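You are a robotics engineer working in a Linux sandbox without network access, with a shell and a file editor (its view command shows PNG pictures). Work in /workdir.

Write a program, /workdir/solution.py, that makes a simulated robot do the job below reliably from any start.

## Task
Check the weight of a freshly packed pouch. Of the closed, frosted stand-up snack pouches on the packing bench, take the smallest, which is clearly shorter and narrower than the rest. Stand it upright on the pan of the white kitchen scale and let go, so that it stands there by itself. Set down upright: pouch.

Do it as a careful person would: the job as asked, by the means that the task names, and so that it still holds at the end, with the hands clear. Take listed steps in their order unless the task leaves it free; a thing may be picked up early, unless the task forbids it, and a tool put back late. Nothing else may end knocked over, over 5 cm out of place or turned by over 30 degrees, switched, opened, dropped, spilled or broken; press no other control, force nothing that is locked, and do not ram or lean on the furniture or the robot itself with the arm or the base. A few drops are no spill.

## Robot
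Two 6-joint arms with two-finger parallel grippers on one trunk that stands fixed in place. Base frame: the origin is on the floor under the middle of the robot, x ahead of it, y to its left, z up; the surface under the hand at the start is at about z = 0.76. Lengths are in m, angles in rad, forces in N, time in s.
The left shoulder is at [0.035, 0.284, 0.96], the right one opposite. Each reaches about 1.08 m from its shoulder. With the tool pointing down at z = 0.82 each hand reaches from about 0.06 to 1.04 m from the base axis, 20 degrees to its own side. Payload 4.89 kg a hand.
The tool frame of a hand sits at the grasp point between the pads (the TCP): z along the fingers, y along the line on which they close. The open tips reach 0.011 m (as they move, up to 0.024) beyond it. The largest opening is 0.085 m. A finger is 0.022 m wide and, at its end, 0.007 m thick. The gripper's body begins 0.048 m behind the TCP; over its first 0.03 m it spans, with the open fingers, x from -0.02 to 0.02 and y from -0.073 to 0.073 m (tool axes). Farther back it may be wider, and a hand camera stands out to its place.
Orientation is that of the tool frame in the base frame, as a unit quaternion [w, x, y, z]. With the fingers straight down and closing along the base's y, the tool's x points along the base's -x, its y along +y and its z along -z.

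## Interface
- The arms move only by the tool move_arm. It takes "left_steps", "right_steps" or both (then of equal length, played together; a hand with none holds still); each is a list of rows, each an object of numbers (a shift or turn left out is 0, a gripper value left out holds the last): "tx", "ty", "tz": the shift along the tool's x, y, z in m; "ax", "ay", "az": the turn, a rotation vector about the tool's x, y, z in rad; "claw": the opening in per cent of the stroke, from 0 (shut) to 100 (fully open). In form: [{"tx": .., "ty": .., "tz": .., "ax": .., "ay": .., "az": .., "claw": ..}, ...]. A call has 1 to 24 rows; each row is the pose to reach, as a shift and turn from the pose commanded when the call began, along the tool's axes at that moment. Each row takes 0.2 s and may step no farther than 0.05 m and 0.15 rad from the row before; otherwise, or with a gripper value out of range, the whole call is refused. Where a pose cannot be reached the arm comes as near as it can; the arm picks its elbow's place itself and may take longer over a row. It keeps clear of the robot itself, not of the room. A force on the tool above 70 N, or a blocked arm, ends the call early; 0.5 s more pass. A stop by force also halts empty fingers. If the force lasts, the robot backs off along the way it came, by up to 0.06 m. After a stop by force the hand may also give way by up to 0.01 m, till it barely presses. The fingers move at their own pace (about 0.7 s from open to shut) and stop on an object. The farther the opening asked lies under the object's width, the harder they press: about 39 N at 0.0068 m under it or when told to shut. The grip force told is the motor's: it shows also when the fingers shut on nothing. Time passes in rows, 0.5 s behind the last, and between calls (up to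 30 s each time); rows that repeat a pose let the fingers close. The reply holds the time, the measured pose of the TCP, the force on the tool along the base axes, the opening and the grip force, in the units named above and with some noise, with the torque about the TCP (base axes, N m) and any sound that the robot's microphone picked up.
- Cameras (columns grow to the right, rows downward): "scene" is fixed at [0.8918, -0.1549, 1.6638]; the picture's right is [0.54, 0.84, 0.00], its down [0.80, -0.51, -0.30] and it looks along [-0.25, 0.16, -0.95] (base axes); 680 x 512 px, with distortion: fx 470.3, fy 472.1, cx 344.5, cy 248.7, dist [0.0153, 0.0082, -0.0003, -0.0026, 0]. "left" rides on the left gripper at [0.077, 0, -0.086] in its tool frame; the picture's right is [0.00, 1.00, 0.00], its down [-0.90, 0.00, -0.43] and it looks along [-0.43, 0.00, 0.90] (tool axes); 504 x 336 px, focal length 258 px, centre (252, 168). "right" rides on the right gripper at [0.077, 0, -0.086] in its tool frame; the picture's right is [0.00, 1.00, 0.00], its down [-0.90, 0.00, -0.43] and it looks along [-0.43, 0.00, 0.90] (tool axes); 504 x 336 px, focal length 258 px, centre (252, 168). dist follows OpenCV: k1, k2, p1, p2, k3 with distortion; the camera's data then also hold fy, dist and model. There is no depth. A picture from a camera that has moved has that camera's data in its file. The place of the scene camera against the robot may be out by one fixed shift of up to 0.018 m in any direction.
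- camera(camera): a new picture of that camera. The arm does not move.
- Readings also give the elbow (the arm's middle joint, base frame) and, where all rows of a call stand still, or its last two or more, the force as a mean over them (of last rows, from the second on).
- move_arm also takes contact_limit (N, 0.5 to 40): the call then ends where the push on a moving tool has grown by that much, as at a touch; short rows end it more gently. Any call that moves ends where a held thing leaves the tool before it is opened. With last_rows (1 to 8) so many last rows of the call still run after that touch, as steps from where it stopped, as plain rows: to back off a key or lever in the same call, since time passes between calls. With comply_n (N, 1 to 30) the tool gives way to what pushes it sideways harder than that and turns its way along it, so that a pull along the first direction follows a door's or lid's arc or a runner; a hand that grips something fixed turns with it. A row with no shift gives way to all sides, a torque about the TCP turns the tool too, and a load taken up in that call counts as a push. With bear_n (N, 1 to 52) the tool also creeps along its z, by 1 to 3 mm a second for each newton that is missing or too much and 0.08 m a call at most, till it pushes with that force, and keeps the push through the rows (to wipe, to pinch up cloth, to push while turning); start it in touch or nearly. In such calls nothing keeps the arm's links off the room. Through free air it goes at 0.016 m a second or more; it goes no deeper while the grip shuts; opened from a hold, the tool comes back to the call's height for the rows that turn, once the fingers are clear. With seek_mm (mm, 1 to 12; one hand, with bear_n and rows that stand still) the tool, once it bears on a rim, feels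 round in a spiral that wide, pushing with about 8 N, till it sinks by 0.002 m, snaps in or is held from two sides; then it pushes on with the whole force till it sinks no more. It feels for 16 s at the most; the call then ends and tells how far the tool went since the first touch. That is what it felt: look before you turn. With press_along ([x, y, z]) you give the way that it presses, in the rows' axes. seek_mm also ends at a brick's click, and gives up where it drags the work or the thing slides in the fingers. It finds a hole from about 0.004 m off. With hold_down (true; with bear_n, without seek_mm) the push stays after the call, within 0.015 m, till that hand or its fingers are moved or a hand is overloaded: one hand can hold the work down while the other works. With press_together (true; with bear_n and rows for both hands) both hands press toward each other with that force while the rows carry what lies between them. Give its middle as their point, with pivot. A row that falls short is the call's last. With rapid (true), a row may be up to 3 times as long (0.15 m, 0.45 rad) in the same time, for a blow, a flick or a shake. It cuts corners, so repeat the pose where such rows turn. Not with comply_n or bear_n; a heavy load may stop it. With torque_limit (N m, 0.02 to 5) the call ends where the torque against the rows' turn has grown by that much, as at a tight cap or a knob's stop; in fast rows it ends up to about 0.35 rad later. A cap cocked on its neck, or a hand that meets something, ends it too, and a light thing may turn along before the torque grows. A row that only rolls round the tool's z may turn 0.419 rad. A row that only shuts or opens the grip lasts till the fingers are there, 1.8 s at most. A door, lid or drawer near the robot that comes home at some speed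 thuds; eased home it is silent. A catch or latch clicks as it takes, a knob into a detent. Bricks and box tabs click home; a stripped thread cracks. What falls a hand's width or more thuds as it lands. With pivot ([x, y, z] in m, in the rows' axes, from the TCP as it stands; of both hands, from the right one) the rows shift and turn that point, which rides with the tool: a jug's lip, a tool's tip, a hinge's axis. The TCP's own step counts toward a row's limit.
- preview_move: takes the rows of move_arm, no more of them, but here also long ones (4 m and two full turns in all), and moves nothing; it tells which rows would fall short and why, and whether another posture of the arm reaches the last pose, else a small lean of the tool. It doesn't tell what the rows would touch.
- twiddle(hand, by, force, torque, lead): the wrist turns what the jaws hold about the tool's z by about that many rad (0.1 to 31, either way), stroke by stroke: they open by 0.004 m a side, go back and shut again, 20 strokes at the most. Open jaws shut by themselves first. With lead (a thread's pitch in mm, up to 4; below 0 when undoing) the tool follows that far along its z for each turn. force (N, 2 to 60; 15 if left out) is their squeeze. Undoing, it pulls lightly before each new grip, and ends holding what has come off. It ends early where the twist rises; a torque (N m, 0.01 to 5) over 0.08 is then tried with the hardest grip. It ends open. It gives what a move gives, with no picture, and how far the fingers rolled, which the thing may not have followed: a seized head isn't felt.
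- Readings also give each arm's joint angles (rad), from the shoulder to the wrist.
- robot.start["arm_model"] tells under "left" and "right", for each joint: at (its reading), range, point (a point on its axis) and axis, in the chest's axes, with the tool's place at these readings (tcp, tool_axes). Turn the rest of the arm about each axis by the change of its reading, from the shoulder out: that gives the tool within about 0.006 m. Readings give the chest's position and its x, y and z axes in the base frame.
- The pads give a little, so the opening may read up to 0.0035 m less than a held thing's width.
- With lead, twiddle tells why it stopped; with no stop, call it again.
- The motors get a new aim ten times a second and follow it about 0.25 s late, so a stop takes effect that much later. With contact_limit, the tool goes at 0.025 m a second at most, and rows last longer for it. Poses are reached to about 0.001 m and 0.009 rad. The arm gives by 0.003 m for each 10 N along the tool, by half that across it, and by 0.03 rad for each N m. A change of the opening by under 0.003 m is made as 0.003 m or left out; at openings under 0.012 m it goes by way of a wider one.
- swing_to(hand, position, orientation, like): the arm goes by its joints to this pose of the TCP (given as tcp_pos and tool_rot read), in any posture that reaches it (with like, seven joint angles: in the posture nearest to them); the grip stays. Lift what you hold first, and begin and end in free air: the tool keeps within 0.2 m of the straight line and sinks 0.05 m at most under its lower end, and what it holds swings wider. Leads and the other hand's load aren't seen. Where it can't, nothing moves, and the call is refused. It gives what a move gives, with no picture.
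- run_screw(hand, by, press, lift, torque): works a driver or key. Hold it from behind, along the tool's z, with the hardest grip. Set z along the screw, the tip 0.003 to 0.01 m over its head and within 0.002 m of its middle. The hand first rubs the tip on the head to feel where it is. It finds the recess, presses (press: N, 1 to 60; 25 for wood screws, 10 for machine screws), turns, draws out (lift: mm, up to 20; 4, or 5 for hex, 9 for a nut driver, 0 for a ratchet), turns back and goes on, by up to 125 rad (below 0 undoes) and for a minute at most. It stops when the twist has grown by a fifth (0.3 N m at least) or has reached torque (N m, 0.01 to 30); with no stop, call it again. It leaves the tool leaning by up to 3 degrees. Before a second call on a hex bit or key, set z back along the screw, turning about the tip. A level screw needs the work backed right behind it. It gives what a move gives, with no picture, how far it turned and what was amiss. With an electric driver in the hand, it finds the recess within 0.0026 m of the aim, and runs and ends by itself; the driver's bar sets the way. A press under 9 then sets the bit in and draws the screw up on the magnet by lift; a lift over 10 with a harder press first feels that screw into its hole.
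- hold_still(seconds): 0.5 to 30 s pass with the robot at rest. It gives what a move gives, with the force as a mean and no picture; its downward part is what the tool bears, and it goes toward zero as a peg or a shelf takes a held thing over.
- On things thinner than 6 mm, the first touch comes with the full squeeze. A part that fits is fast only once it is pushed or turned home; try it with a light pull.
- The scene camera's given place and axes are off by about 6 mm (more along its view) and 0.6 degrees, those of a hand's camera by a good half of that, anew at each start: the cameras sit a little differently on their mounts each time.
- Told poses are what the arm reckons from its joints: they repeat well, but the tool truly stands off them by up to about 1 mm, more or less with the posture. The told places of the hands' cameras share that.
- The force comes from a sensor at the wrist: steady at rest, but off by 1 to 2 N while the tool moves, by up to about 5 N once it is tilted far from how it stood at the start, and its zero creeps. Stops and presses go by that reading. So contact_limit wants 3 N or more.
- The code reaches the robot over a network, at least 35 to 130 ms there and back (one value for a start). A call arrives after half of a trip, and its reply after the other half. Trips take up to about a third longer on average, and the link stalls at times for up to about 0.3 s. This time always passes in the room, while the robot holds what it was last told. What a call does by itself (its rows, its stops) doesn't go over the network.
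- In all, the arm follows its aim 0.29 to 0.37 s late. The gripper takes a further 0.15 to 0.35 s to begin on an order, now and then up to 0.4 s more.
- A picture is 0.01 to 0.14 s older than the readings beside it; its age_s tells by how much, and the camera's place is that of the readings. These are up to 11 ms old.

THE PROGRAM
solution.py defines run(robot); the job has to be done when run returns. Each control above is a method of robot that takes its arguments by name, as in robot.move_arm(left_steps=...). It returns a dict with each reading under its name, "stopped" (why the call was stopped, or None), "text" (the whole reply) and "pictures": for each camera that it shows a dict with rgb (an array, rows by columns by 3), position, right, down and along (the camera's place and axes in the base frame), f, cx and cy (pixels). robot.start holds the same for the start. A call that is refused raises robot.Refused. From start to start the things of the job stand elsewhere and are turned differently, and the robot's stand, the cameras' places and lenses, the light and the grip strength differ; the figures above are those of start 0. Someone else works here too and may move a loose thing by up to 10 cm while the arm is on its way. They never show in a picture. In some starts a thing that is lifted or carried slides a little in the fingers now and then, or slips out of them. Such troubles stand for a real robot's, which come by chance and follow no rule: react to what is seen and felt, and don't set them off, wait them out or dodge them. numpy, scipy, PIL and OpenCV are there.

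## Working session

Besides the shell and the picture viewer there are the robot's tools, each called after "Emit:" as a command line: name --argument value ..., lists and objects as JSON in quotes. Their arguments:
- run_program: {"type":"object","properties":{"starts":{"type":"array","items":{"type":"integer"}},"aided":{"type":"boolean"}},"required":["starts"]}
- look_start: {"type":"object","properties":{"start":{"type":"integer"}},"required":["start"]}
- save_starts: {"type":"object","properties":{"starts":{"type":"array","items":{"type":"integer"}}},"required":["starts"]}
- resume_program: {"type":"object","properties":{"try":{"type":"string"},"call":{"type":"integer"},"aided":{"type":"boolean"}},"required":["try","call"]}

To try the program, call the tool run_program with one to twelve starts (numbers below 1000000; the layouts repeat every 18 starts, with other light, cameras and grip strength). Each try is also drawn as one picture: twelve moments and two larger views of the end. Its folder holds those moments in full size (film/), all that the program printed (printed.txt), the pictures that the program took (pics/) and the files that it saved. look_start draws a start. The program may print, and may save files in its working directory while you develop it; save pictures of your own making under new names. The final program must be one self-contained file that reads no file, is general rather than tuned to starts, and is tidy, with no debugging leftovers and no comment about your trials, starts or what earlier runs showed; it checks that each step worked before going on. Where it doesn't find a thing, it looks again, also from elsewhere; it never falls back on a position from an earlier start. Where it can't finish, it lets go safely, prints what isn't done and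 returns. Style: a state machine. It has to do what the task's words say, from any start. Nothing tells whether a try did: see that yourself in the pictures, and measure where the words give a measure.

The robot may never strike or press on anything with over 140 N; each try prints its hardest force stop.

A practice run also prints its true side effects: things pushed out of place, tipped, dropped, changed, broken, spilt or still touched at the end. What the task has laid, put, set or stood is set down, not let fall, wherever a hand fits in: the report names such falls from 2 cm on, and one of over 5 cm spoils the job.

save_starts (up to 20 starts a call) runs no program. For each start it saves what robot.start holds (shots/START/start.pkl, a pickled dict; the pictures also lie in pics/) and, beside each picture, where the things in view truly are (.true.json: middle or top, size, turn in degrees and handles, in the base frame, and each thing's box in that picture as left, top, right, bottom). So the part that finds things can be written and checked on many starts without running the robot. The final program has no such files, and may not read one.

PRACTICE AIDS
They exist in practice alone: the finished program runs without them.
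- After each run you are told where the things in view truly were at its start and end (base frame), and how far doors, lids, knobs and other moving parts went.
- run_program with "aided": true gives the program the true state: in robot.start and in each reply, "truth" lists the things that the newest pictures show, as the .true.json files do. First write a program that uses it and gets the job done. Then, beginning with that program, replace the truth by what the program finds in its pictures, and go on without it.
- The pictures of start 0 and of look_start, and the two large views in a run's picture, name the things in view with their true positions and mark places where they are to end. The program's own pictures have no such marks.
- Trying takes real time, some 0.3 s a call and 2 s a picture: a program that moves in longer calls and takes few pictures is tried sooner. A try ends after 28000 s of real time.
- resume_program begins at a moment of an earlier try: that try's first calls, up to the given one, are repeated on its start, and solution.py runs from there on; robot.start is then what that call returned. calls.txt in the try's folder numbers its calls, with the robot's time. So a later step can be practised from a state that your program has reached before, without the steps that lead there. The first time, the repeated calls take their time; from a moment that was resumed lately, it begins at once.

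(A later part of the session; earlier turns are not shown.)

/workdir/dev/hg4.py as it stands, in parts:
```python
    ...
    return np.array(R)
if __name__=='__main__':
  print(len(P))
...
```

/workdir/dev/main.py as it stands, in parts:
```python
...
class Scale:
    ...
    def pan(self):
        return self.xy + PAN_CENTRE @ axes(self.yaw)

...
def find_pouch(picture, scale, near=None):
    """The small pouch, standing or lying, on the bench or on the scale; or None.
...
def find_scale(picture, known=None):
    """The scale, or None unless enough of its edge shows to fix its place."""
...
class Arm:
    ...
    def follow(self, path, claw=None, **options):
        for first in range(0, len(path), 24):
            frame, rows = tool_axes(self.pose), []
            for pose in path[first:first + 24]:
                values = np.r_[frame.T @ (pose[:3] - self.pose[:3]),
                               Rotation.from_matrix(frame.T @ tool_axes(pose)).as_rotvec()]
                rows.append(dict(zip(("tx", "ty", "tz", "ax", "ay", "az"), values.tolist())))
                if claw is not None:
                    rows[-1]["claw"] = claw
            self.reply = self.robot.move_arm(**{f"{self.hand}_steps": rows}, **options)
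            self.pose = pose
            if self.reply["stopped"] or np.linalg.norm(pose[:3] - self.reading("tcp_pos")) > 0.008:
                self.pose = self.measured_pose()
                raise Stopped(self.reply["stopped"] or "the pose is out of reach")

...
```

Emit:
run_program --starts '[1020,1021,1022,1023,1024,1025]'

```text
start 1020: the program ran to its end; ended at 37 s after 24 calls; force stops 0; side effects: none; picture: runs/027_start1020/film.png
truly, at the start (base frame, m): small unlabelled pink wafer roll pouch middle [0.813, 0.0, 0.827], turned -168.0 degrees; kitchen scale pan top [0.58, 0.1, 0.778], turned -90.0 degrees; mains lead plug middle [0.737, 0.453, 0.767], turned -128.0 degrees; memo pad middle [0.779, -0.17, 0.764], turned -110.0 degrees; kitchen scale middle [0.562, 0.1, 0.769], turned -90.0 degrees; charging cable tip middle [0.864, 0.334, 0.763], turned -122.0 degrees; charging cable middle [0.824, 0.516, 0.763]; clear wrapper middle [0.821, -0.14, 0.76], its own corners [[0.788, -0.101, 0.76], [0.78, -0.17, 0.76], [0.855, -0.178, 0.76], [0.862, -0.109, 0.76]], 100% lying open; tea carton flap middle [0.927, -0.288, 0.768], turned to 52.0 degrees (shut 0.0, open 88.0); mains lead middle [0.834, 0.556, 0.763]; kitchen scale tare button middle [0.476, 0.045, 0.779], slid to -0.0 (shut 0.0, open 0.002); mains lead connector middle [0.747, 0.671, 0.766], turned 90.0 degrees; tea carton middle [0.993, -0.284, 0.772], turned 94.0 degrees; foil tea packet middle [0.995, -0.283, 0.77], turned 94.0 degrees; jelly cup middle [1.005, -0.214, 0.772], turned -90.0 degrees
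truly, at the end (base frame, m): small unlabelled pink wafer roll pouch middle [0.583, 0.108, 0.845]; kitchen scale pan top [0.58, 0.1, 0.778], turned -90.0 degrees
truly, parts that move: tea carton flap turns from 0 (shut) to 88 (open) degrees: 52 at the start, 52 to 52 on the way, 52 at the end; kitchen scale tare button slides from 0 (shut) to 2 (open) mm: -0 at the start, -0 to -0 on the way, -0 at the end
Done: the small pouch stands on the scale's pan.

start 1021: the program ran to its end; ended at 43 s after 26 calls; force stops 0; side effects: none; picture: runs/027_start1021/film.png
truly, at the start (base frame, m): small unlabelled pink wafer roll pouch middle [0.861, -0.364, 0.828], turned 11.0 degrees; kitchen scale pan top [0.561, 0.1, 0.778], turned -90.0 degrees; kitchen scale middle [0.543, 0.1, 0.769], turned -90.0 degrees; kitchen scale tare button middle [0.457, 0.045, 0.779], slid to -0.0 (shut 0.0, open 0.002); tea carton flap middle [0.827, -0.288, 0.768], turned to 52.0 degrees (shut 0.0, open 88.0); memo pad middle [0.679, -0.17, 0.764], turned -110.0 degrees; tea carton middle [0.893, -0.284, 0.772], turned 94.0 degrees; foil tea packet middle [0.895, -0.283, 0.77], turned 94.0 degrees; clear wrapper middle [0.721, -0.14, 0.76], its own corners [[0.688, -0.101, 0.76], [0.68, -0.17, 0.76], [0.755, -0.178, 0.76], [0.762, -0.109, 0.76]], 100% lying open
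truly, at the end (base frame, m): small unlabelled pink wafer roll pouch middle [0.558, 0.095, 0.845]; kitchen scale pan top [0.561, 0.1, 0.778], turned -90.0 degrees
truly, parts that move: kitchen scale tare button slides from 0 (shut) to 2 (open) mm: -0 at the start, -0 to -0 on the way, -0 at the end; tea carton flap turns from 0 (shut) to 88 (open) degrees: 52 at the start, 52 to 52 on the way, 52 at the end
Done: the small pouch stands on the scale's pan.

start 1022: the program ran to its end; ended at 66 s after 46 calls; force stops 0; side effects: none; picture: runs/027_start1022/film.png
truly, at the start (base frame, m): small unlabelled pink wafer roll pouch middle [0.743, -0.267, 0.828], turned 27.0 degrees; kitchen scale pan top [0.648, 0.286, 0.778], turned -90.0 degrees; tea carton flap middle [0.827, -0.238, 0.768], turned to 52.0 degrees (shut 0.0, open 88.0); memo pad middle [0.679, -0.12, 0.764], turned -110.0 degrees; kitchen scale tare button middle [0.544, 0.231, 0.779], slid to -0.0 (shut 0.0, open 0.002); clear wrapper middle [0.721, -0.09, 0.76], its own corners [[0.688, -0.051, 0.76], [0.68, -0.12, 0.76], [0.755, -0.128, 0.76], [0.762, -0.059, 0.76]], 100% lying open; tea carton middle [0.893, -0.234, 0.772], turned 94.0 degrees; foil tea packet middle [0.895, -0.233, 0.77], turned 94.0 degrees; kitchen scale middle [0.63, 0.286, 0.769], turned -90.0 degrees; jelly cup middle [0.905, -0.164, 0.772], turned -90.0 degrees; jelly cup middle [0.981, -0.285, 0.772], turned -90.0 degrees; vanilla sachet middle [0.997, -0.237, 0.764], turned -108.0 degrees; spiral biscuit pouch middle [1.052, -0.152, 0.856], turned -111.0 degrees; charging cable tip middle [0.764, 0.384, 0.763], turned -122.0 degrees; spiral biscuit middle [0.957, -0.013, 0.777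], turned 137.0 degrees; mains lead plug middle [0.637, 0.503, 0.767], turned -128.0 degrees
truly, at the end (base frame, m): small unlabelled pink wafer roll pouch middle [0.649, 0.285, 0.845]; kitchen scale pan top [0.648, 0.286, 0.778], turned -90.0 degrees
truly, parts that move: tea carton flap turns from 0 (shut) to 88 (open) degrees: 52 at the start, 52 to 52 on the way, 52 at the end; kitchen scale tare button slides from 0 (shut) to 2 (open) mm: -0 at the start, -0 to -0 on the way, -0 at the end
Done: the small pouch stands on the scale's pan.

start 1023: the program ran to its end; ended at 34 s after 24 calls; force stops 0; side effects: none; picture: runs/027_start1023/film.png
truly, at the start (base frame, m): small unlabelled pink wafer roll pouch middle [0.773, 0.009, 0.828], turned 172.0 degrees; kitchen scale pan top [0.605, 0.1, 0.778], turned -90.0 degrees; mains lead plug middle [0.687, 0.453, 0.767], turned -128.0 degrees; charging cable tip middle [0.814, 0.334, 0.763], turned -122.0 degrees; charging cable middle [0.774, 0.516, 0.763]; mains lead middle [0.784, 0.556, 0.763]; kitchen scale tare button middle [0.501, 0.045, 0.779], slid to -0.0 (shut 0.0, open 0.002); memo pad middle [0.729, -0.17, 0.764], turned -110.0 degrees; kitchen scale middle [0.587, 0.1, 0.769], turned -90.0 degrees; clear wrapper middle [0.771, -0.14, 0.76], its own corners [[0.738, -0.101, 0.76], [0.73, -0.17, 0.76], [0.805, -0.178, 0.76], [0.812, -0.109, 0.76]], 100% lying open; spiral biscuit middle [1.037, 0.266, 0.827], turned -95.0 degrees; mains lead connector middle [0.697, 0.671, 0.766], turned 90.0 degrees; spiral biscuit middle [1.047, 0.27, 0.81], turned -99.0 degrees; open pouch middle [1.067, 0.236, 0.856]; spiral biscuit middle [1.054, 0.269, 0.804],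 turned 134.0 degrees; spiral biscuit middle [1.053, 0.271, 0.794], turned 140.0 degrees
truly, at the end (base frame, m): small unlabelled pink wafer roll pouch middle [0.607, 0.104, 0.845]; kitchen scale pan top [0.605, 0.1, 0.778], turned -90.0 degrees
truly, parts that move: kitchen scale tare button slides from 0 (shut) to 2 (open) mm: -0 at the start, -0 to -0 on the way, -0 at the end; tea carton flap turns from 0 (shut) to 88 (open) degrees: 52 at the start, 52 to 52 on the way, 52 at the end
Done: the small pouch stands on the scale's pan.

start 1024: the program ran to its end; ended at 37 s after 25 calls; force stops 0; side effects: none; picture: runs/027_start1024/film.png
truly, at the start (base frame, m): small unlabelled pink wafer roll pouch middle [0.797, -0.03, 0.827], turned 89.0 degrees; kitchen scale pan top [0.614, 0.05, 0.778], turned -90.0 degrees; kitchen scale middle [0.596, 0.05, 0.769], turned -90.0 degrees; kitchen scale tare button middle [0.51, -0.005, 0.779], slid to -0.0 (shut 0.0, open 0.002); memo pad middle [0.779, -0.22, 0.764], turned -110.0 degrees; clear wrapper middle [0.821, -0.19, 0.76], its own corners [[0.788, -0.151, 0.76], [0.78, -0.22, 0.76], [0.855, -0.228, 0.76], [0.862, -0.159, 0.76]], 100% lying open; mains lead plug middle [0.737, 0.403, 0.767], turned -128.0 degrees
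truly, at the end (base frame, m): small unlabelled pink wafer roll pouch middle [0.624, 0.054, 0.845]; kitchen scale pan top [0.614, 0.05, 0.778], turned -90.0 degrees
truly, parts that move: kitchen scale tare button slides from 0 (shut) to 2 (open) mm: -0 at the start, -0 to -0 on the way, -0 at the end
Done: the small pouch stands on the scale's pan.

start 1025: the program ran to its end; ended at 36 s after 25 calls; force stops 0; side effects: none; picture: runs/027_start1025/film.png
truly, at the start (base frame, m): small unlabelled pink wafer roll pouch middle [0.777, 0.028, 0.827], turned -39.0 degrees; kitchen scale pan top [0.568, 0.15, 0.778], turned -90.0 degrees; kitchen scale middle [0.55, 0.15, 0.769], turned -90.0 degrees; kitchen scale tare button middle [0.464, 0.095, 0.779], slid to -0.0 (shut 0.0, open 0.002); memo pad middle [0.729, -0.12, 0.764], turned -110.0 degrees; clear wrapper middle [0.771, -0.09, 0.76], its own corners [[0.738, -0.051, 0.76], [0.73, -0.12, 0.76], [0.805, -0.128, 0.76], [0.812, -0.059, 0.76]], 100% lying open; tea carton flap middle [0.877, -0.238, 0.768], turned to 52.0 degrees (shut 0.0, open 88.0); mains lead plug middle [0.687, 0.503, 0.767], turned -128.0 degrees
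truly, at the end (base frame, m): small unlabelled pink wafer roll pouch middle [0.561, 0.154, 0.845]; kitchen scale pan top [0.568, 0.15, 0.778], turned -90.0 degrees
truly, parts that move: kitchen scale tare button slides from 0 (shut) to 2 (open) mm: -0 at the start, -0 to -0 on the way, -0 at the end; tea carton flap turns from 0 (shut) to 88 (open) degrees: 52 at the start, 52 to 52 on the way, 52 at the end
Done: the small pouch stands on the scale's pan.
```

```bash
cd /workdir && ls runs/026_start1010/pics | grep png | tr '\n' ' '; echo; ls runs/027_start1022/pics | grep png | tr '\n' ' '; echo; cat runs/027_start1022/calls.txt | tr '\n' ';' | sed 's/ s / /g; s/move_arm/m/g; s/camera/C/g'
python3 - <<'E'
import cv2,glob,numpy as np
for name,out in (('026_start1010','/tmp/m.png'),('027_start1022','/tmp/m2.png')):
    F=[f for f in sorted(glob.glob(f'runs/{name}/pics/*.png')) if '000' not in f]
    ims=[]
    for f in F:
        im=cv2.resize(cv2.imread(f),(300,200)); cv2.putText(im,f.split('/')[-1][:-4],(4,14),0,0.5,(0,0,255),1); ims.append(im)
    while len(ims)%6: ims.append(ims[0]*0)
    cv2.imwrite(out,np.vstack([np.hstack(ims[i:i+6]) for i in range(0,len(ims),6)]))
E
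```

```text
000_left.png 000_right.png 000_scene.png 001_scene.png 005_right.png 007_right.png 009_right.png 012_right.png 019_right.png 021_right.png 024_right.png 026_right.png 029_right.png 031_right.png 034_right.png 045_right.png 047_right.png 050_right.png 052_right.png 055_right.png 062_right.png 064_right.png 067_right.png 069_right.png 072_right.png 074_right.png 081_right.png 084_right.png 086_right.png 088_right.png 091_right.png 093_right.png 095_right.png 106_right.png 109_scene.png 
000_left.png 000_right.png 000_scene.png 001_scene.png 005_right.png 007_right.png 009_right.png 012_right.png 014_right.png 025_right.png 026_scene.png 028_right.png 030_right.png 033_right.png 035_right.png 037_right.png 041_right.png 052_right.png 055_scene.png 
1 0.1 C;2 3.7 m;3 5.8 m;4 5.8 C;5 7.2 m;6 7.3 C;7 9.7 m;8 9.8 C;9 12.3 m;10 12.4 C;11 14.5 m;12 14.6 C;13 16.5 m;14 18.2 m;15 19.6 m;16 21.1 m;17 22.8 m;18 24.7 m;19 25.9 m;20 27.2 m;21 27.3 C;22 27.5 C;23 29.0 m;24 29.1 C;25 30.5 m;26 30.5 C;27 32.9 m;28 33.0 C;29 35.4 m;30 35.4 C;31 37.5 m;32 37.6 C;33 43.1 m;34 47.2 m;35 47.2 C;36 49.2 m;37 50.9 m;38 52.4 m;39 53.8 m;40 55.5 m;41 57.6 m;42 58.9 m;43 60.1 m;44 60.2 C;45 65.6 m;46 65.7 C;
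```

View /tmp/m.png

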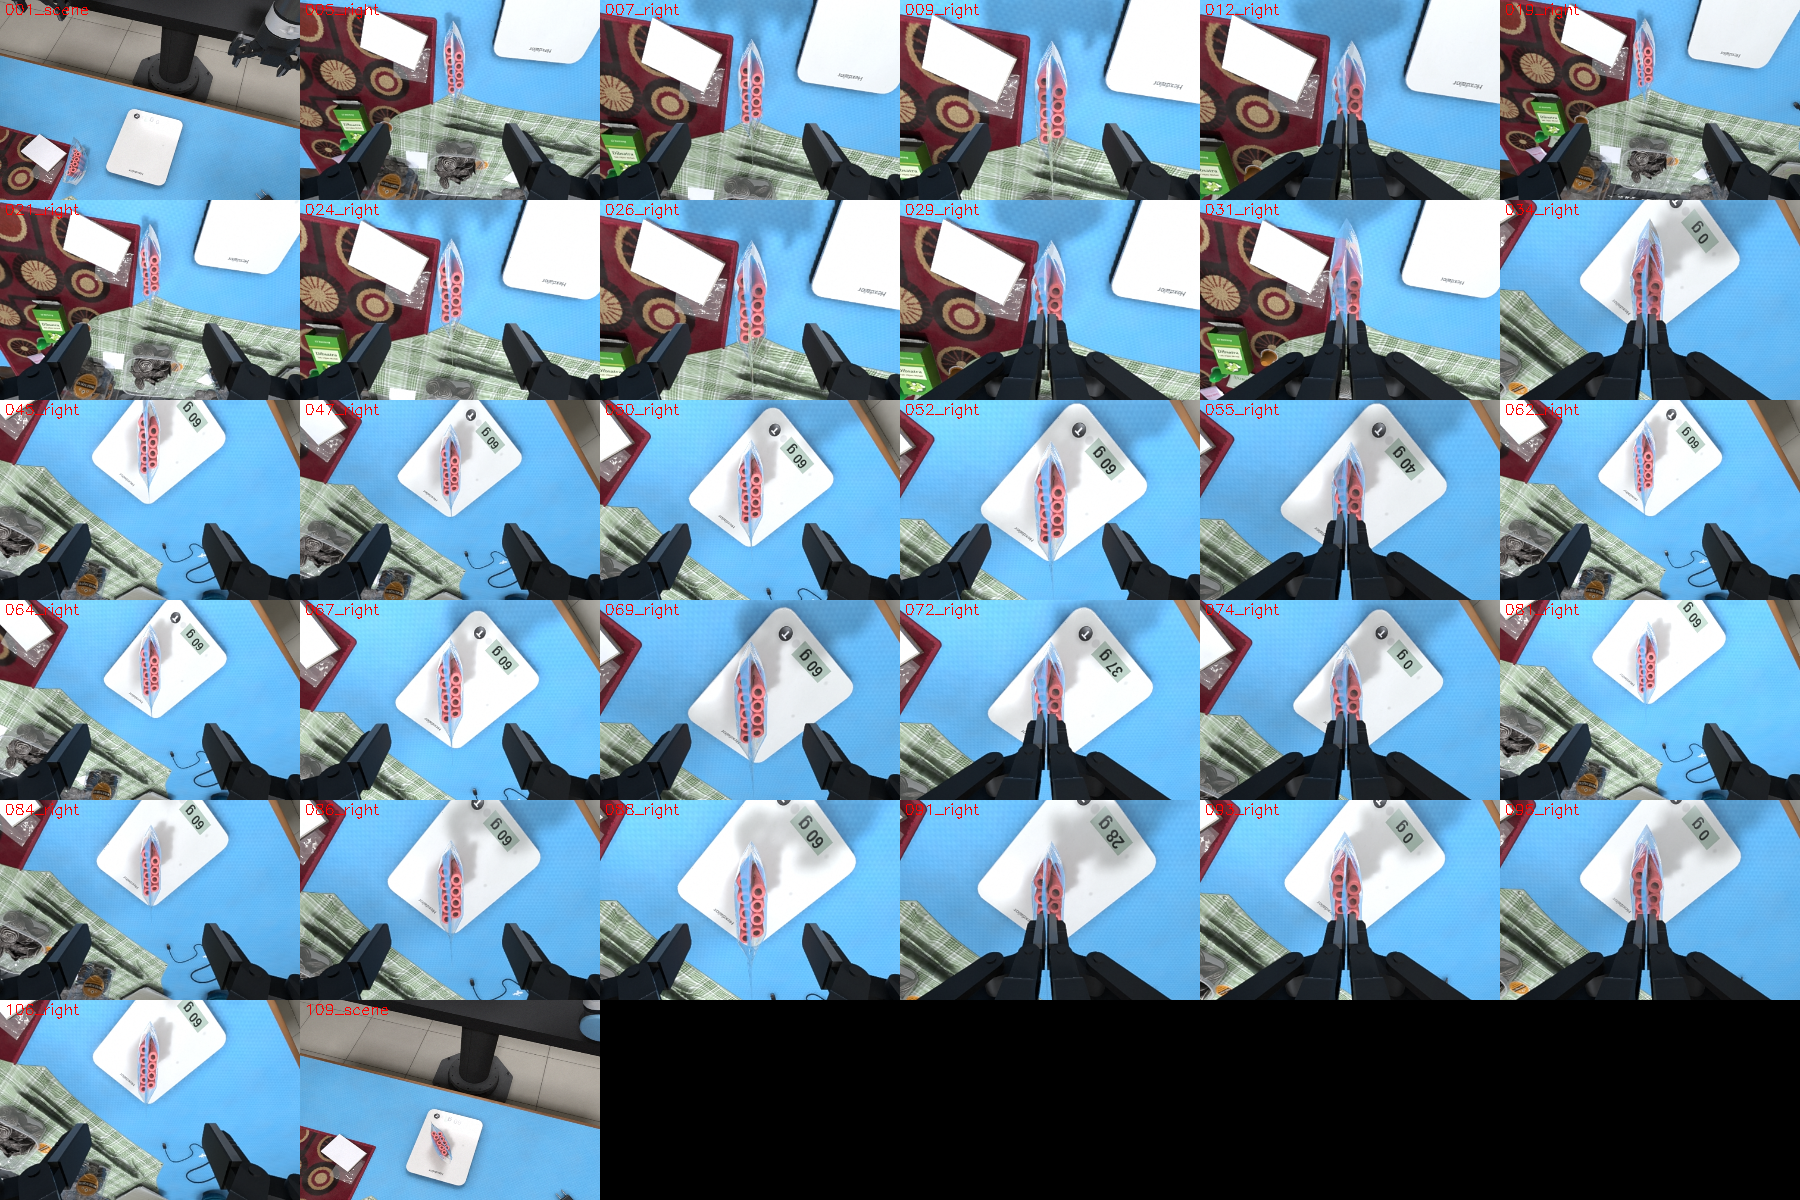

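View /tmp/m2.png

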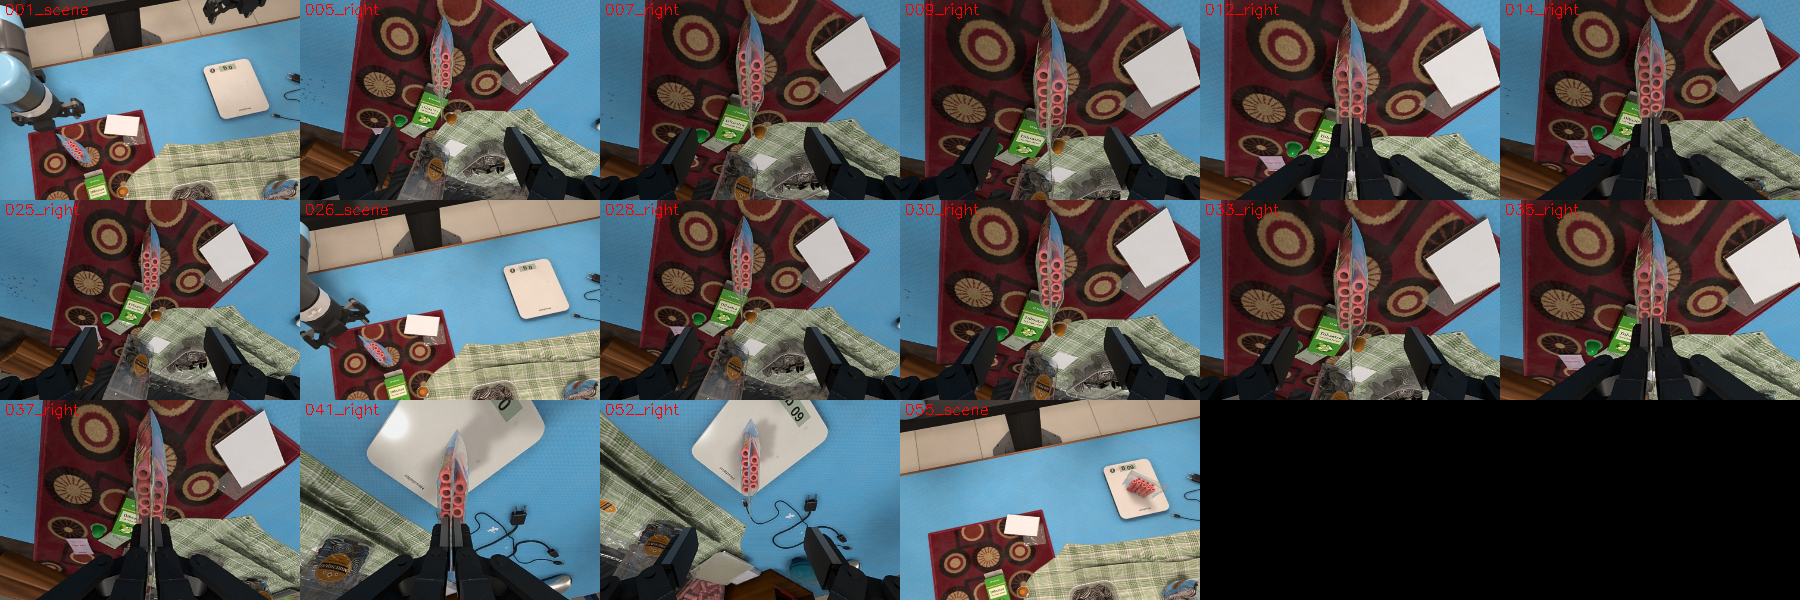

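Emit:
run_program --starts '[48213,90577,137402,205119,311846,402931,517265,623008,734590,845127,902364,987651]'

```text
start 48213: the program ran to its end; ended at 38 s after 26 calls; force stops 0; side effects: none; picture: runs/028_start48213/film.png
truly, at the start (base frame, m): small unlabelled pink wafer roll pouch middle [0.926, -0.084, 0.83], turned 120.0 degrees; kitchen scale pan top [0.805, 0.1, 0.778], turned -90.0 degrees; memo pad middle [0.779, -0.17, 0.764], turned -110.0 degrees; kitchen scale tare button middle [0.701, 0.045, 0.779], slid to -0.0 (shut 0.0, open 0.002); clear wrapper middle [0.821, -0.14, 0.76], its own corners [[0.788, -0.101, 0.76], [0.78, -0.17, 0.76], [0.855, -0.178, 0.76], [0.862, -0.109, 0.76]], 100% lying open; kitchen scale middle [0.787, 0.1, 0.769], turned -90.0 degrees; tea carton flap middle [0.927, -0.288, 0.768], turned to 52.0 degrees (shut 0.0, open 88.0)
truly, at the end (base frame, m): small unlabelled pink wafer roll pouch middle [0.804, 0.095, 0.845]; kitchen scale pan top [0.805, 0.1, 0.778], turned -90.0 degrees
truly, parts that move: kitchen scale tare button slides from 0 (shut) to 2 (open) mm: -0 at the start, -0 to -0 on the way, -0 at the end; tea carton flap turns from 0 (shut) to 88 (open) degrees: 52 at the start, 52 to 52 on the way, 52 at the end
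Done: the small pouch stands on the scale's pan.

start 90577: the program ran to its end; ended at 37 s after 25 calls; force stops 0; side effects: none; picture: runs/028_start90577/film.png
truly, at the start (base frame, m): small unlabelled pink wafer roll pouch middle [0.732, -0.026, 0.827], turned 151.0 degrees; kitchen scale pan top [0.698, 0.185, 0.778], turned -90.0 degrees; kitchen scale middle [0.68, 0.185, 0.769], turned -90.0 degrees; mains lead plug middle [0.687, 0.453, 0.767], turned -128.0 degrees; memo pad middle [0.729, -0.17, 0.764], turned -110.0 degrees; charging cable tip middle [0.814, 0.334, 0.763], turned -122.0 degrees; kitchen scale tare button middle [0.594, 0.13, 0.779], slid to -0.0 (shut 0.0, open 0.002); clear wrapper middle [0.771, -0.14, 0.76], its own corners [[0.738, -0.101, 0.76], [0.73, -0.17, 0.76], [0.805, -0.178, 0.76], [0.812, -0.109, 0.76]], 100% lying open; charging cable middle [0.774, 0.516, 0.763]; mains lead middle [0.784, 0.556, 0.763]
truly, at the end (base frame, m): small unlabelled pink wafer roll pouch middle [0.699, 0.185, 0.845]; kitchen scale pan top [0.698, 0.185, 0.778], turned -90.0 degrees
truly, parts that move: kitchen scale tare button slides from 0 (shut) to 2 (open) mm: -0 at the start, -0 to -0 on the way, -0 at the end; tea carton flap turns from 0 (shut) to 88 (open) degrees: 52 at the start, 52 to 52 on the way, 52 at the end
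Done: the small pouch stands on the scale's pan.

start 137402: the program ran to its end; ended at 35 s after 24 calls; force stops 0; side effects: none; picture: runs/028_start137402/film.png
truly, at the start (base frame, m): small unlabelled pink wafer roll pouch middle [0.761, 0.019, 0.827], turned -155.0 degrees; kitchen scale pan top [0.549, 0.1, 0.778], turned -90.0 degrees; memo pad middle [0.729, -0.17, 0.764], turned -110.0 degrees; kitchen scale tare button middle [0.445, 0.045, 0.779], slid to -0.0 (shut 0.0, open 0.002); clear wrapper middle [0.771, -0.14, 0.76], its own corners [[0.738, -0.101, 0.76], [0.73, -0.17, 0.76], [0.805, -0.178, 0.76], [0.812, -0.109, 0.76]], 100% lying open; mains lead plug middle [0.687, 0.453, 0.767], turned -128.0 degrees; kitchen scale middle [0.531, 0.1, 0.769], turned -90.0 degrees; charging cable tip middle [0.814, 0.334, 0.763], turned -122.0 degrees; charging cable middle [0.774, 0.516, 0.763]
truly, at the end (base frame, m): small unlabelled pink wafer roll pouch middle [0.543, 0.089, 0.845]; kitchen scale pan top [0.549, 0.1, 0.778], turned -90.0 degrees
truly, parts that move: kitchen scale tare button slides from 0 (shut) to 2 (open) mm: -0 at the start, -0 to -0 on the way, -0 at the end
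Done: the small pouch stands on the scale's pan.

start 205119: the program ran to its end; ended at 38 s after 25 calls; force stops 0; side effects: none; picture: runs/028_start205119/film.png
truly, at the start (base frame, m): small unlabelled pink wafer roll pouch middle [0.926, -0.084, 0.83], turned 120.0 degrees; kitchen scale pan top [0.805, 0.1, 0.778], turned -90.0 degrees; memo pad middle [0.779, -0.17, 0.764], turned -110.0 degrees; clear wrapper middle [0.821, -0.14, 0.76], its own corners [[0.788, -0.101, 0.76], [0.78, -0.17, 0.76], [0.855, -0.178, 0.76], [0.862, -0.109, 0.76]], 100% lying open; kitchen scale tare button middle [0.701, 0.045, 0.779], slid to -0.0 (shut 0.0, open 0.002); tea carton flap middle [0.927, -0.288, 0.768], turned to 52.0 degrees (shut 0.0, open 88.0); kitchen scale middle [0.787, 0.1, 0.769], turned -90.0 degrees; tea carton middle [0.993, -0.284, 0.772], turned 94.0 degrees; foil tea packet middle [0.995, -0.283, 0.77], turned 94.0 degrees; jelly cup middle [1.005, -0.214, 0.772], turned -90.0 degrees; mains lead plug middle [0.737, 0.453, 0.767], turned -128.0 degrees
truly, at the end (base frame, m): small unlabelled pink wafer roll pouch middle [0.813, 0.099, 0.845]; kitchen scale pan top [0.805, 0.1, 0.778], turned -90.0 degrees
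truly, parts that move: kitchen scale tare button slides from 0 (shut) to 2 (open) mm: -0 at the start, -0 to -0 on the way, -0 at the end; tea carton flap turns from 0 (shut) to 88 (open) degrees: 52 at the start, 52 to 52 on the way, 52 at the end
Done: the small pouch stands on the scale's pan.

start 311846: the program ran to its end; ended at 44 s after 26 calls; force stops 0; side effects: none; picture: runs/028_start311846/film.png
truly, at the start (base frame, m): small unlabelled pink wafer roll pouch middle [0.743, -0.267, 0.828], turned 27.0 degrees; kitchen scale pan top [0.648, 0.286, 0.778], turned -90.0 degrees; memo pad middle [0.679, -0.12, 0.764], turned -110.0 degrees; kitchen scale tare button middle [0.544, 0.231, 0.779], slid to -0.0 (shut 0.0, open 0.002); kitchen scale middle [0.63, 0.286, 0.769], turned -90.0 degrees; clear wrapper middle [0.721, -0.09, 0.76], its own corners [[0.688, -0.051, 0.76], [0.68, -0.12, 0.76], [0.755, -0.128, 0.76], [0.762, -0.059, 0.76]], 100% lying open; tea carton flap middle [0.827, -0.238, 0.768], turned to 52.0 degrees (shut 0.0, open 88.0); charging cable tip middle [0.764, 0.384, 0.763], turned -122.0 degrees; tea carton middle [0.893, -0.234, 0.772], turned 94.0 degrees; foil tea packet middle [0.895, -0.233, 0.77], turned 94.0 degrees; mains lead plug middle [0.637, 0.503, 0.767], turned -128.0 degrees; jelly cup middle [0.905, -0.164, 0.772], turned -90.0 degrees
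truly, at the end (base frame, m): small unlabelled pink wafer roll pouch middle [0.652, 0.28, 0.845]; kitchen scale pan top [0.648, 0.286, 0.778], turned -90.0 degrees
truly, parts that move: kitchen scale tare button slides from 0 (shut) to 2 (open) mm: -0 at the start, -0 to -0 on the way, -0 at the end; tea carton flap turns from 0 (shut) to 88 (open) degrees: 52 at the start, 52 to 52 on the way, 52 at the end
Done: the small pouch stands on the scale's pan.

start 402931: the program ran to its end; ended at 34 s after 23 calls; force stops 0; side effects: none; picture: runs/028_start402931/film.png
truly, at the start (base frame, m): small unlabelled pink wafer roll pouch middle [0.732, -0.026, 0.827], turned 151.0 degrees; kitchen scale pan top [0.698, 0.185, 0.778], turned -90.0 degrees; memo pad middle [0.729, -0.17, 0.764], turned -110.0 degrees; kitchen scale tare button middle [0.594, 0.13, 0.779], slid to -0.0 (shut 0.0, open 0.002); clear wrapper middle [0.771, -0.14, 0.76], its own corners [[0.738, -0.101, 0.76], [0.73, -0.17, 0.76], [0.805, -0.178, 0.76], [0.812, -0.109, 0.76]], 100% lying open; kitchen scale middle [0.68, 0.185, 0.769], turned -90.0 degrees; tea carton flap middle [0.877, -0.288, 0.768], turned to 52.0 degrees (shut 0.0, open 88.0); mains lead plug middle [0.687, 0.453, 0.767], turned -128.0 degrees
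truly, at the end (base frame, m): small unlabelled pink wafer roll pouch middle [0.718, 0.17, 0.845]; kitchen scale pan top [0.698, 0.185, 0.778], turned -90.0 degrees
truly, parts that move: kitchen scale tare button slides from 0 (shut) to 2 (open) mm: -0 at the start, -0 to -0 on the way, -0 at the end; tea carton flap turns from 0 (shut) to 88 (open) degrees: 52 at the start, 52 to 52 on the way, 52 at the end
Done: the small pouch stands on the scale's pan.

start 517265: the program ran to its end; ended at 56 s after 42 calls; force stops 0; side effects: none; picture: runs/028_start517265/film.png
truly, at the start (base frame, m): small unlabelled pink wafer roll pouch middle [0.777, 0.028, 0.827], turned -39.0 degrees; kitchen scale pan top [0.568, 0.15, 0.778], turned -90.0 degrees; memo pad middle [0.729, -0.12, 0.764], turned -110.0 degrees; clear wrapper middle [0.771, -0.09, 0.76], its own corners [[0.738, -0.051, 0.76], [0.73, -0.12, 0.76], [0.805, -0.128, 0.76], [0.812, -0.059, 0.76]], 100% lying open; kitchen scale middle [0.55, 0.15, 0.769], turned -90.0 degrees; tea carton flap middle [0.877, -0.238, 0.768], turned to 52.0 degrees (shut 0.0, open 88.0); kitchen scale tare button middle [0.464, 0.095, 0.779], slid to -0.0 (shut 0.0, open 0.002); mains lead plug middle [0.687, 0.503, 0.767], turned -128.0 degrees; foil tea packet middle [0.945, -0.233, 0.77], turned 94.0 degrees; tea carton middle [0.943, -0.234, 0.772], turned 94.0 degrees; jelly cup middle [0.955, -0.164, 0.772], turned -90.0 degrees; charging cable tip middle [0.814, 0.384, 0.763], turned -122.0 degrees
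truly, at the end (base frame, m): small unlabelled pink wafer roll pouch middle [0.582, 0.141, 0.845]; kitchen scale pan top [0.568, 0.15, 0.778], turned -90.0 degrees
truly, parts that move: tea carton flap turns from 0 (shut) to 88 (open) degrees: 52 at the start, 52 to 52 on the way, 52 at the end; kitchen scale tare button slides from 0 (shut) to 2 (open) mm: -0 at the start, -0 to -0 on the way, -0 at the end
Done: the small pouch stands on the scale's pan.

start 623008: the program ran to its end; ended at 37 s after 24 calls; force stops 0; side effects: none; picture: runs/028_start623008/film.png
truly, at the start (base frame, m): small unlabelled pink wafer roll pouch middle [0.801, 0.096, 0.828], turned 7.0 degrees; kitchen scale pan top [0.698, 0.233, 0.778], turned -90.0 degrees; memo pad middle [0.729, -0.17, 0.764], turned -110.0 degrees; clear wrapper middle [0.771, -0.14, 0.76], its own corners [[0.738, -0.101, 0.76], [0.73, -0.17, 0.76], [0.805, -0.178, 0.76], [0.812, -0.109, 0.76]], 100% lying open; mains lead plug middle [0.687, 0.453, 0.767], turned -128.0 degrees; kitchen scale tare button middle [0.594, 0.178, 0.779], slid to -0.0 (shut 0.0, open 0.002); kitchen scale middle [0.68, 0.233, 0.769], turned -90.0 degrees; tea carton flap middle [0.877, -0.288, 0.768], turned to 52.0 degrees (shut 0.0, open 88.0); charging cable middle [0.774, 0.516, 0.763]; mains lead connector middle [0.697, 0.671, 0.766], turned 90.0 degrees; mains lead middle [0.784, 0.556, 0.763]; jelly cup middle [0.955, -0.214, 0.772], turned -90.0 degrees; tea carton middle [0.943, -0.284, 0.772], turned 94.0 degrees; charging cable tip middle [0.814, 0.334, 0.763], turned -122.0 degrees; foil tea packet middle [0.945, -0.283, 0.77], turned 94.0 degrees
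truly, at the end (base frame, m): small unlabelled pink wafer roll pouch middle [0.694, 0.22, 0.845]
truly, parts that move: kitchen scale tare button slides from 0 (shut) to 2 (open) mm: -0 at the start, -0 to -0 on the way, -0 at the end; tea carton flap turns from 0 (shut) to 88 (open) degrees: 52 at the start, 52 to 52 on the way, 52 at the end
Done: the small pouch stands on the scale's pan.

start 734590: the program ran to its end; ended at 39 s after 25 calls; force stops 0; side effects: none; picture: runs/028_start734590/film.png
truly, at the start (base frame, m): small unlabelled pink wafer roll pouch middle [0.801, 0.096, 0.828], turned 7.0 degrees; kitchen scale pan top [0.698, 0.233, 0.778], turned -90.0 degrees; mains lead plug middle [0.687, 0.453, 0.767], turned -128.0 degrees; kitchen scale middle [0.68, 0.233, 0.769], turned -90.0 degrees; kitchen scale tare button middle [0.594, 0.178, 0.779], slid to -0.0 (shut 0.0, open 0.002); memo pad middle [0.729, -0.17, 0.764], turned -110.0 degrees; charging cable middle [0.774, 0.516, 0.763]; charging cable tip middle [0.814, 0.334, 0.763], turned -122.0 degrees; mains lead middle [0.784, 0.556, 0.763]; clear wrapper middle [0.771, -0.14, 0.76], its own corners [[0.738, -0.101, 0.76], [0.73, -0.17, 0.76], [0.805, -0.178, 0.76], [0.812, -0.109, 0.76]], 100% lying open; mains lead connector middle [0.697, 0.671, 0.766], turned 90.0 degrees
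truly, at the end (base frame, m): small unlabelled pink wafer roll pouch middle [0.701, 0.23, 0.845]; kitchen scale pan top [0.698, 0.233, 0.778], turned -90.0 degrees
truly, parts that move: kitchen scale tare button slides from 0 (shut) to 2 (open) mm: -0 at the start, -0 to -0 on the way, -0 at the end
Done: the small pouch stands on the scale's pan.

start 845127: the program ran to its end; ended at 42 s after 27 calls; force stops 0; side effects: none; picture: runs/028_start845127/film.png
truly, at the start (base frame, m): small unlabelled pink wafer roll pouch middle [0.926, -0.084, 0.83], turned 120.0 degrees; kitchen scale pan top [0.805, 0.1, 0.778], turned -90.0 degrees; memo pad middle [0.779, -0.17, 0.764], turned -110.0 degrees; kitchen scale tare button middle [0.701, 0.045, 0.779], slid to -0.0 (shut 0.0, open 0.002); mains lead plug middle [0.737, 0.453, 0.767], turned -128.0 degrees; clear wrapper middle [0.821, -0.14, 0.76], its own corners [[0.788, -0.101, 0.76], [0.78, -0.17, 0.76], [0.855, -0.178, 0.76], [0.862, -0.109, 0.76]], 100% lying open; charging cable tip middle [0.864, 0.334, 0.763], turned -122.0 degrees; kitchen scale middle [0.787, 0.1, 0.769], turned -90.0 degrees; charging cable middle [0.824, 0.516, 0.763]; mains lead middle [0.834, 0.556, 0.763]; tea carton flap middle [0.927, -0.288, 0.768], turned to 52.0 degrees (shut 0.0, open 88.0)
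truly, at the end (base frame, m): small unlabelled pink wafer roll pouch middle [0.807, 0.104, 0.845]; kitchen scale pan top [0.805, 0.1, 0.778], turned -90.0 degrees
truly, parts that move: kitchen scale tare button slides from 0 (shut) to 2 (open) mm: -0 at the start, -0 to -0 on the way, -0 at the end; tea carton flap turns from 0 (shut) to 88 (open) degrees: 52 at the start, 52 to 52 on the way, 52 at the end
Done: the small pouch stands on the scale's pan.

start 902364: the program ran to its end; ended at 38 s after 25 calls; force stops 0; side effects: none; picture: runs/028_start902364/film.png
truly, at the start (base frame, m): small unlabelled pink wafer roll pouch middle [0.777, -0.033, 0.827], turned 76.0 degrees; kitchen scale pan top [0.698, 0.149, 0.778], turned -90.0 degrees; kitchen scale tare button middle [0.594, 0.094, 0.779], slid to -0.0 (shut 0.0, open 0.002); kitchen scale middle [0.68, 0.149, 0.769], turned -90.0 degrees; memo pad middle [0.729, -0.22, 0.764], turned -110.0 degrees; clear wrapper middle [0.771, -0.19, 0.76], its own corners [[0.738, -0.151, 0.76], [0.73, -0.22, 0.76], [0.805, -0.228, 0.76], [0.812, -0.159, 0.76]], 100% lying open; mains lead plug middle [0.687, 0.403, 0.767], turned -128.0 degrees; charging cable tip middle [0.814, 0.284, 0.763], turned -122.0 degrees; tea carton flap middle [0.877, -0.338, 0.768], turned to 52.0 degrees (shut 0.0, open 88.0); charging cable middle [0.774, 0.466, 0.763]
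truly, at the end (base frame, m): small unlabelled pink wafer roll pouch middle [0.703, 0.152, 0.845]; kitchen scale pan top [0.698, 0.149, 0.778], turned -90.0 degrees
truly, parts that move: kitchen scale tare button slides from 0 (shut) to 2 (open) mm: -0 at the start, -0 to -0 on the way, -0 at the end; tea carton flap turns from 0 (shut) to 88 (open) degrees: 52 at the start, 52 to 52 on the way, 52 at the end
Done: the small pouch stands on the scale's pan.

start 987651: the program ran to its end; ended at 38 s after 26 calls; force stops 0; side effects: none; picture: runs/028_start987651/film.png
truly, at the start (base frame, m): small unlabelled pink wafer roll pouch middle [0.926, -0.084, 0.83], turned 120.0 degrees; kitchen scale pan top [0.805, 0.1, 0.778], turned -90.0 degrees; memo pad middle [0.779, -0.17, 0.764], turned -110.0 degrees; clear wrapper middle [0.821, -0.14, 0.76], its own corners [[0.788, -0.101, 0.76], [0.78, -0.17, 0.76], [0.855, -0.178, 0.76], [0.862, -0.109, 0.76]], 100% lying open; kitchen scale tare button middle [0.701, 0.045, 0.779], slid to -0.0 (shut 0.0, open 0.002); tea carton flap middle [0.927, -0.288, 0.768], turned to 52.0 degrees (shut 0.0, open 88.0); kitchen scale middle [0.787, 0.1, 0.769], turned -90.0 degrees; mains lead plug middle [0.737, 0.453, 0.767], turned -128.0 degrees
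truly, at the end (base frame, m): small unlabelled pink wafer roll pouch middle [0.836, 0.1, 0.845]; kitchen scale pan top [0.805, 0.1, 0.778], turned -90.0 degrees
truly, parts that move: kitchen scale tare button slides from 0 (shut) to 2 (open) mm: -0 at the start, -0 to -0 on the way, -0 at the end; tea carton flap turns from 0 (shut) to 88 (open) degrees: 52 at the start, 52 to 52 on the way, 52 at the end
Done: the small pouch stands on the scale's pan.
```

```bash
cd /workdir && cat > dev/replay.py <<'E'
import sys,glob,json,cv2,numpy as np
sys.path.insert(0,'dev')
from main import *
def load(f):
    d=json.load(open(f[:-4]+'.json')); d['rgb']=cv2.imread(f)[...,::-1].copy(); return d
if __name__=='__main__':
    ims=[]
    for name in sys.argv[1:]:
        sc=None
        for f in sorted(glob.glob(f'runs/{name}/pics/*.png')):
            if '/000' in f: continue
            p=load(f); s=find_scale(p,sc)
            if s and (sc is None or 'scene' not in f): sc=s
            q=find_pouch(p,sc)
            print(name[4:],f.split('/')[-1][:-4],'scale',s and s.pan.round(3),'pouch',q and (q.xy.round(3),q.standing,round(q.score,2)))
            im=cv2.resize(p['rgb'][...,::-1],(300,200)); cv2.putText(im,name[9:]+' '+f.split('/')[-1][:-4],(4,14),0,0.5,(0,0,255),1); ims.append(im)
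    while len(ims)%6: ims.append(ims[0]*0)
    cv2.imwrite('/tmp/m.png',np.vstack([np.hstack(ims[i:i+6]) for i in range(0,len(ims),6)]))
E
python3 dev/replay.py 028_start987651 028_start517265
```

```text
start987651 001_scene scale [0.823 0.099] pouch (array([ 0.946, -0.088]), True, np.float64(0.75))
start987651 005_left scale None pouch (array([ 0.929, -0.088]), True, np.float64(0.62))
start987651 007_left scale None pouch (array([ 0.926, -0.087]), True, np.float64(0.64))
start987651 009_left scale None pouch (array([ 0.928, -0.088]), True, np.float64(0.39))
start987651 012_left scale None pouch (array([ 0.929, -0.089]), True, np.float64(0.45))
start987651 014_left scale None pouch (array([ 0.959, -0.116]), True, np.float64(0.56))
start987651 017_left scale None pouch (array([ 0.94 , -0.007]), True, np.float64(0.63))
start987651 018_right scale [0.795 0.101] pouch (array([0.834, 0.114]), True, np.float64(0.85))
start987651 029_left scale None pouch (array([0.833, 0.101]), True, np.float64(0.87))
start987651 032_scene scale [0.823 0.099] pouch (array([0.853, 0.1  ]), True, np.float64(0.78))
start517265 001_scene scale [0.551 0.145] pouch (array([0.75 , 0.023]), True, np.float64(0.62))
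start517265 005_left scale None pouch (array([0.771, 0.033]), True, np.float64(0.74))
start517265 007_left scale None pouch (array([0.772, 0.032]), True, np.float64(0.73))
start517265 009_left scale None pouch (array([0.773, 0.031]), True, np.float64(0.79))
start517265 012_left scale None pouch (array([0.763, 0.041]), True, np.float64(0.47))
start517265 014_left scale None pouch (array([0.769, 0.036]), True, np.float64(0.83))
start517265 025_left scale None pouch (array([0.782, 0.019]), True, np.float64(0.49))
start517265 027_left scale None pouch (array([0.781, 0.021]), True, np.float64(0.42))
start517265 030_left scale None pouch (array([0.783, 0.02 ]), True, np.float64(0.44))
start517265 032_left scale None pouch (array([0.783, 0.019]), True, np.float64(0.43))
start517265 034_left scale None pouch (array([0.771, 0.033]), True, np.float64(0.52))
start517265 037_left scale None pouch (array([0.784, 0.022]), True, np.float64(0.68))
start517265 040_left scale [0.568 0.153] pouch (array([0.547, 0.151]), True, np.float64(0.77))
start517265 048_left scale [0.566 0.155] pouch (array([0.578, 0.147]), True, np.float64(0.78))
start517265 051_scene scale [0.55  0.145] pouch (array([0.559, 0.133]), True, np.float64(0.61))
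```

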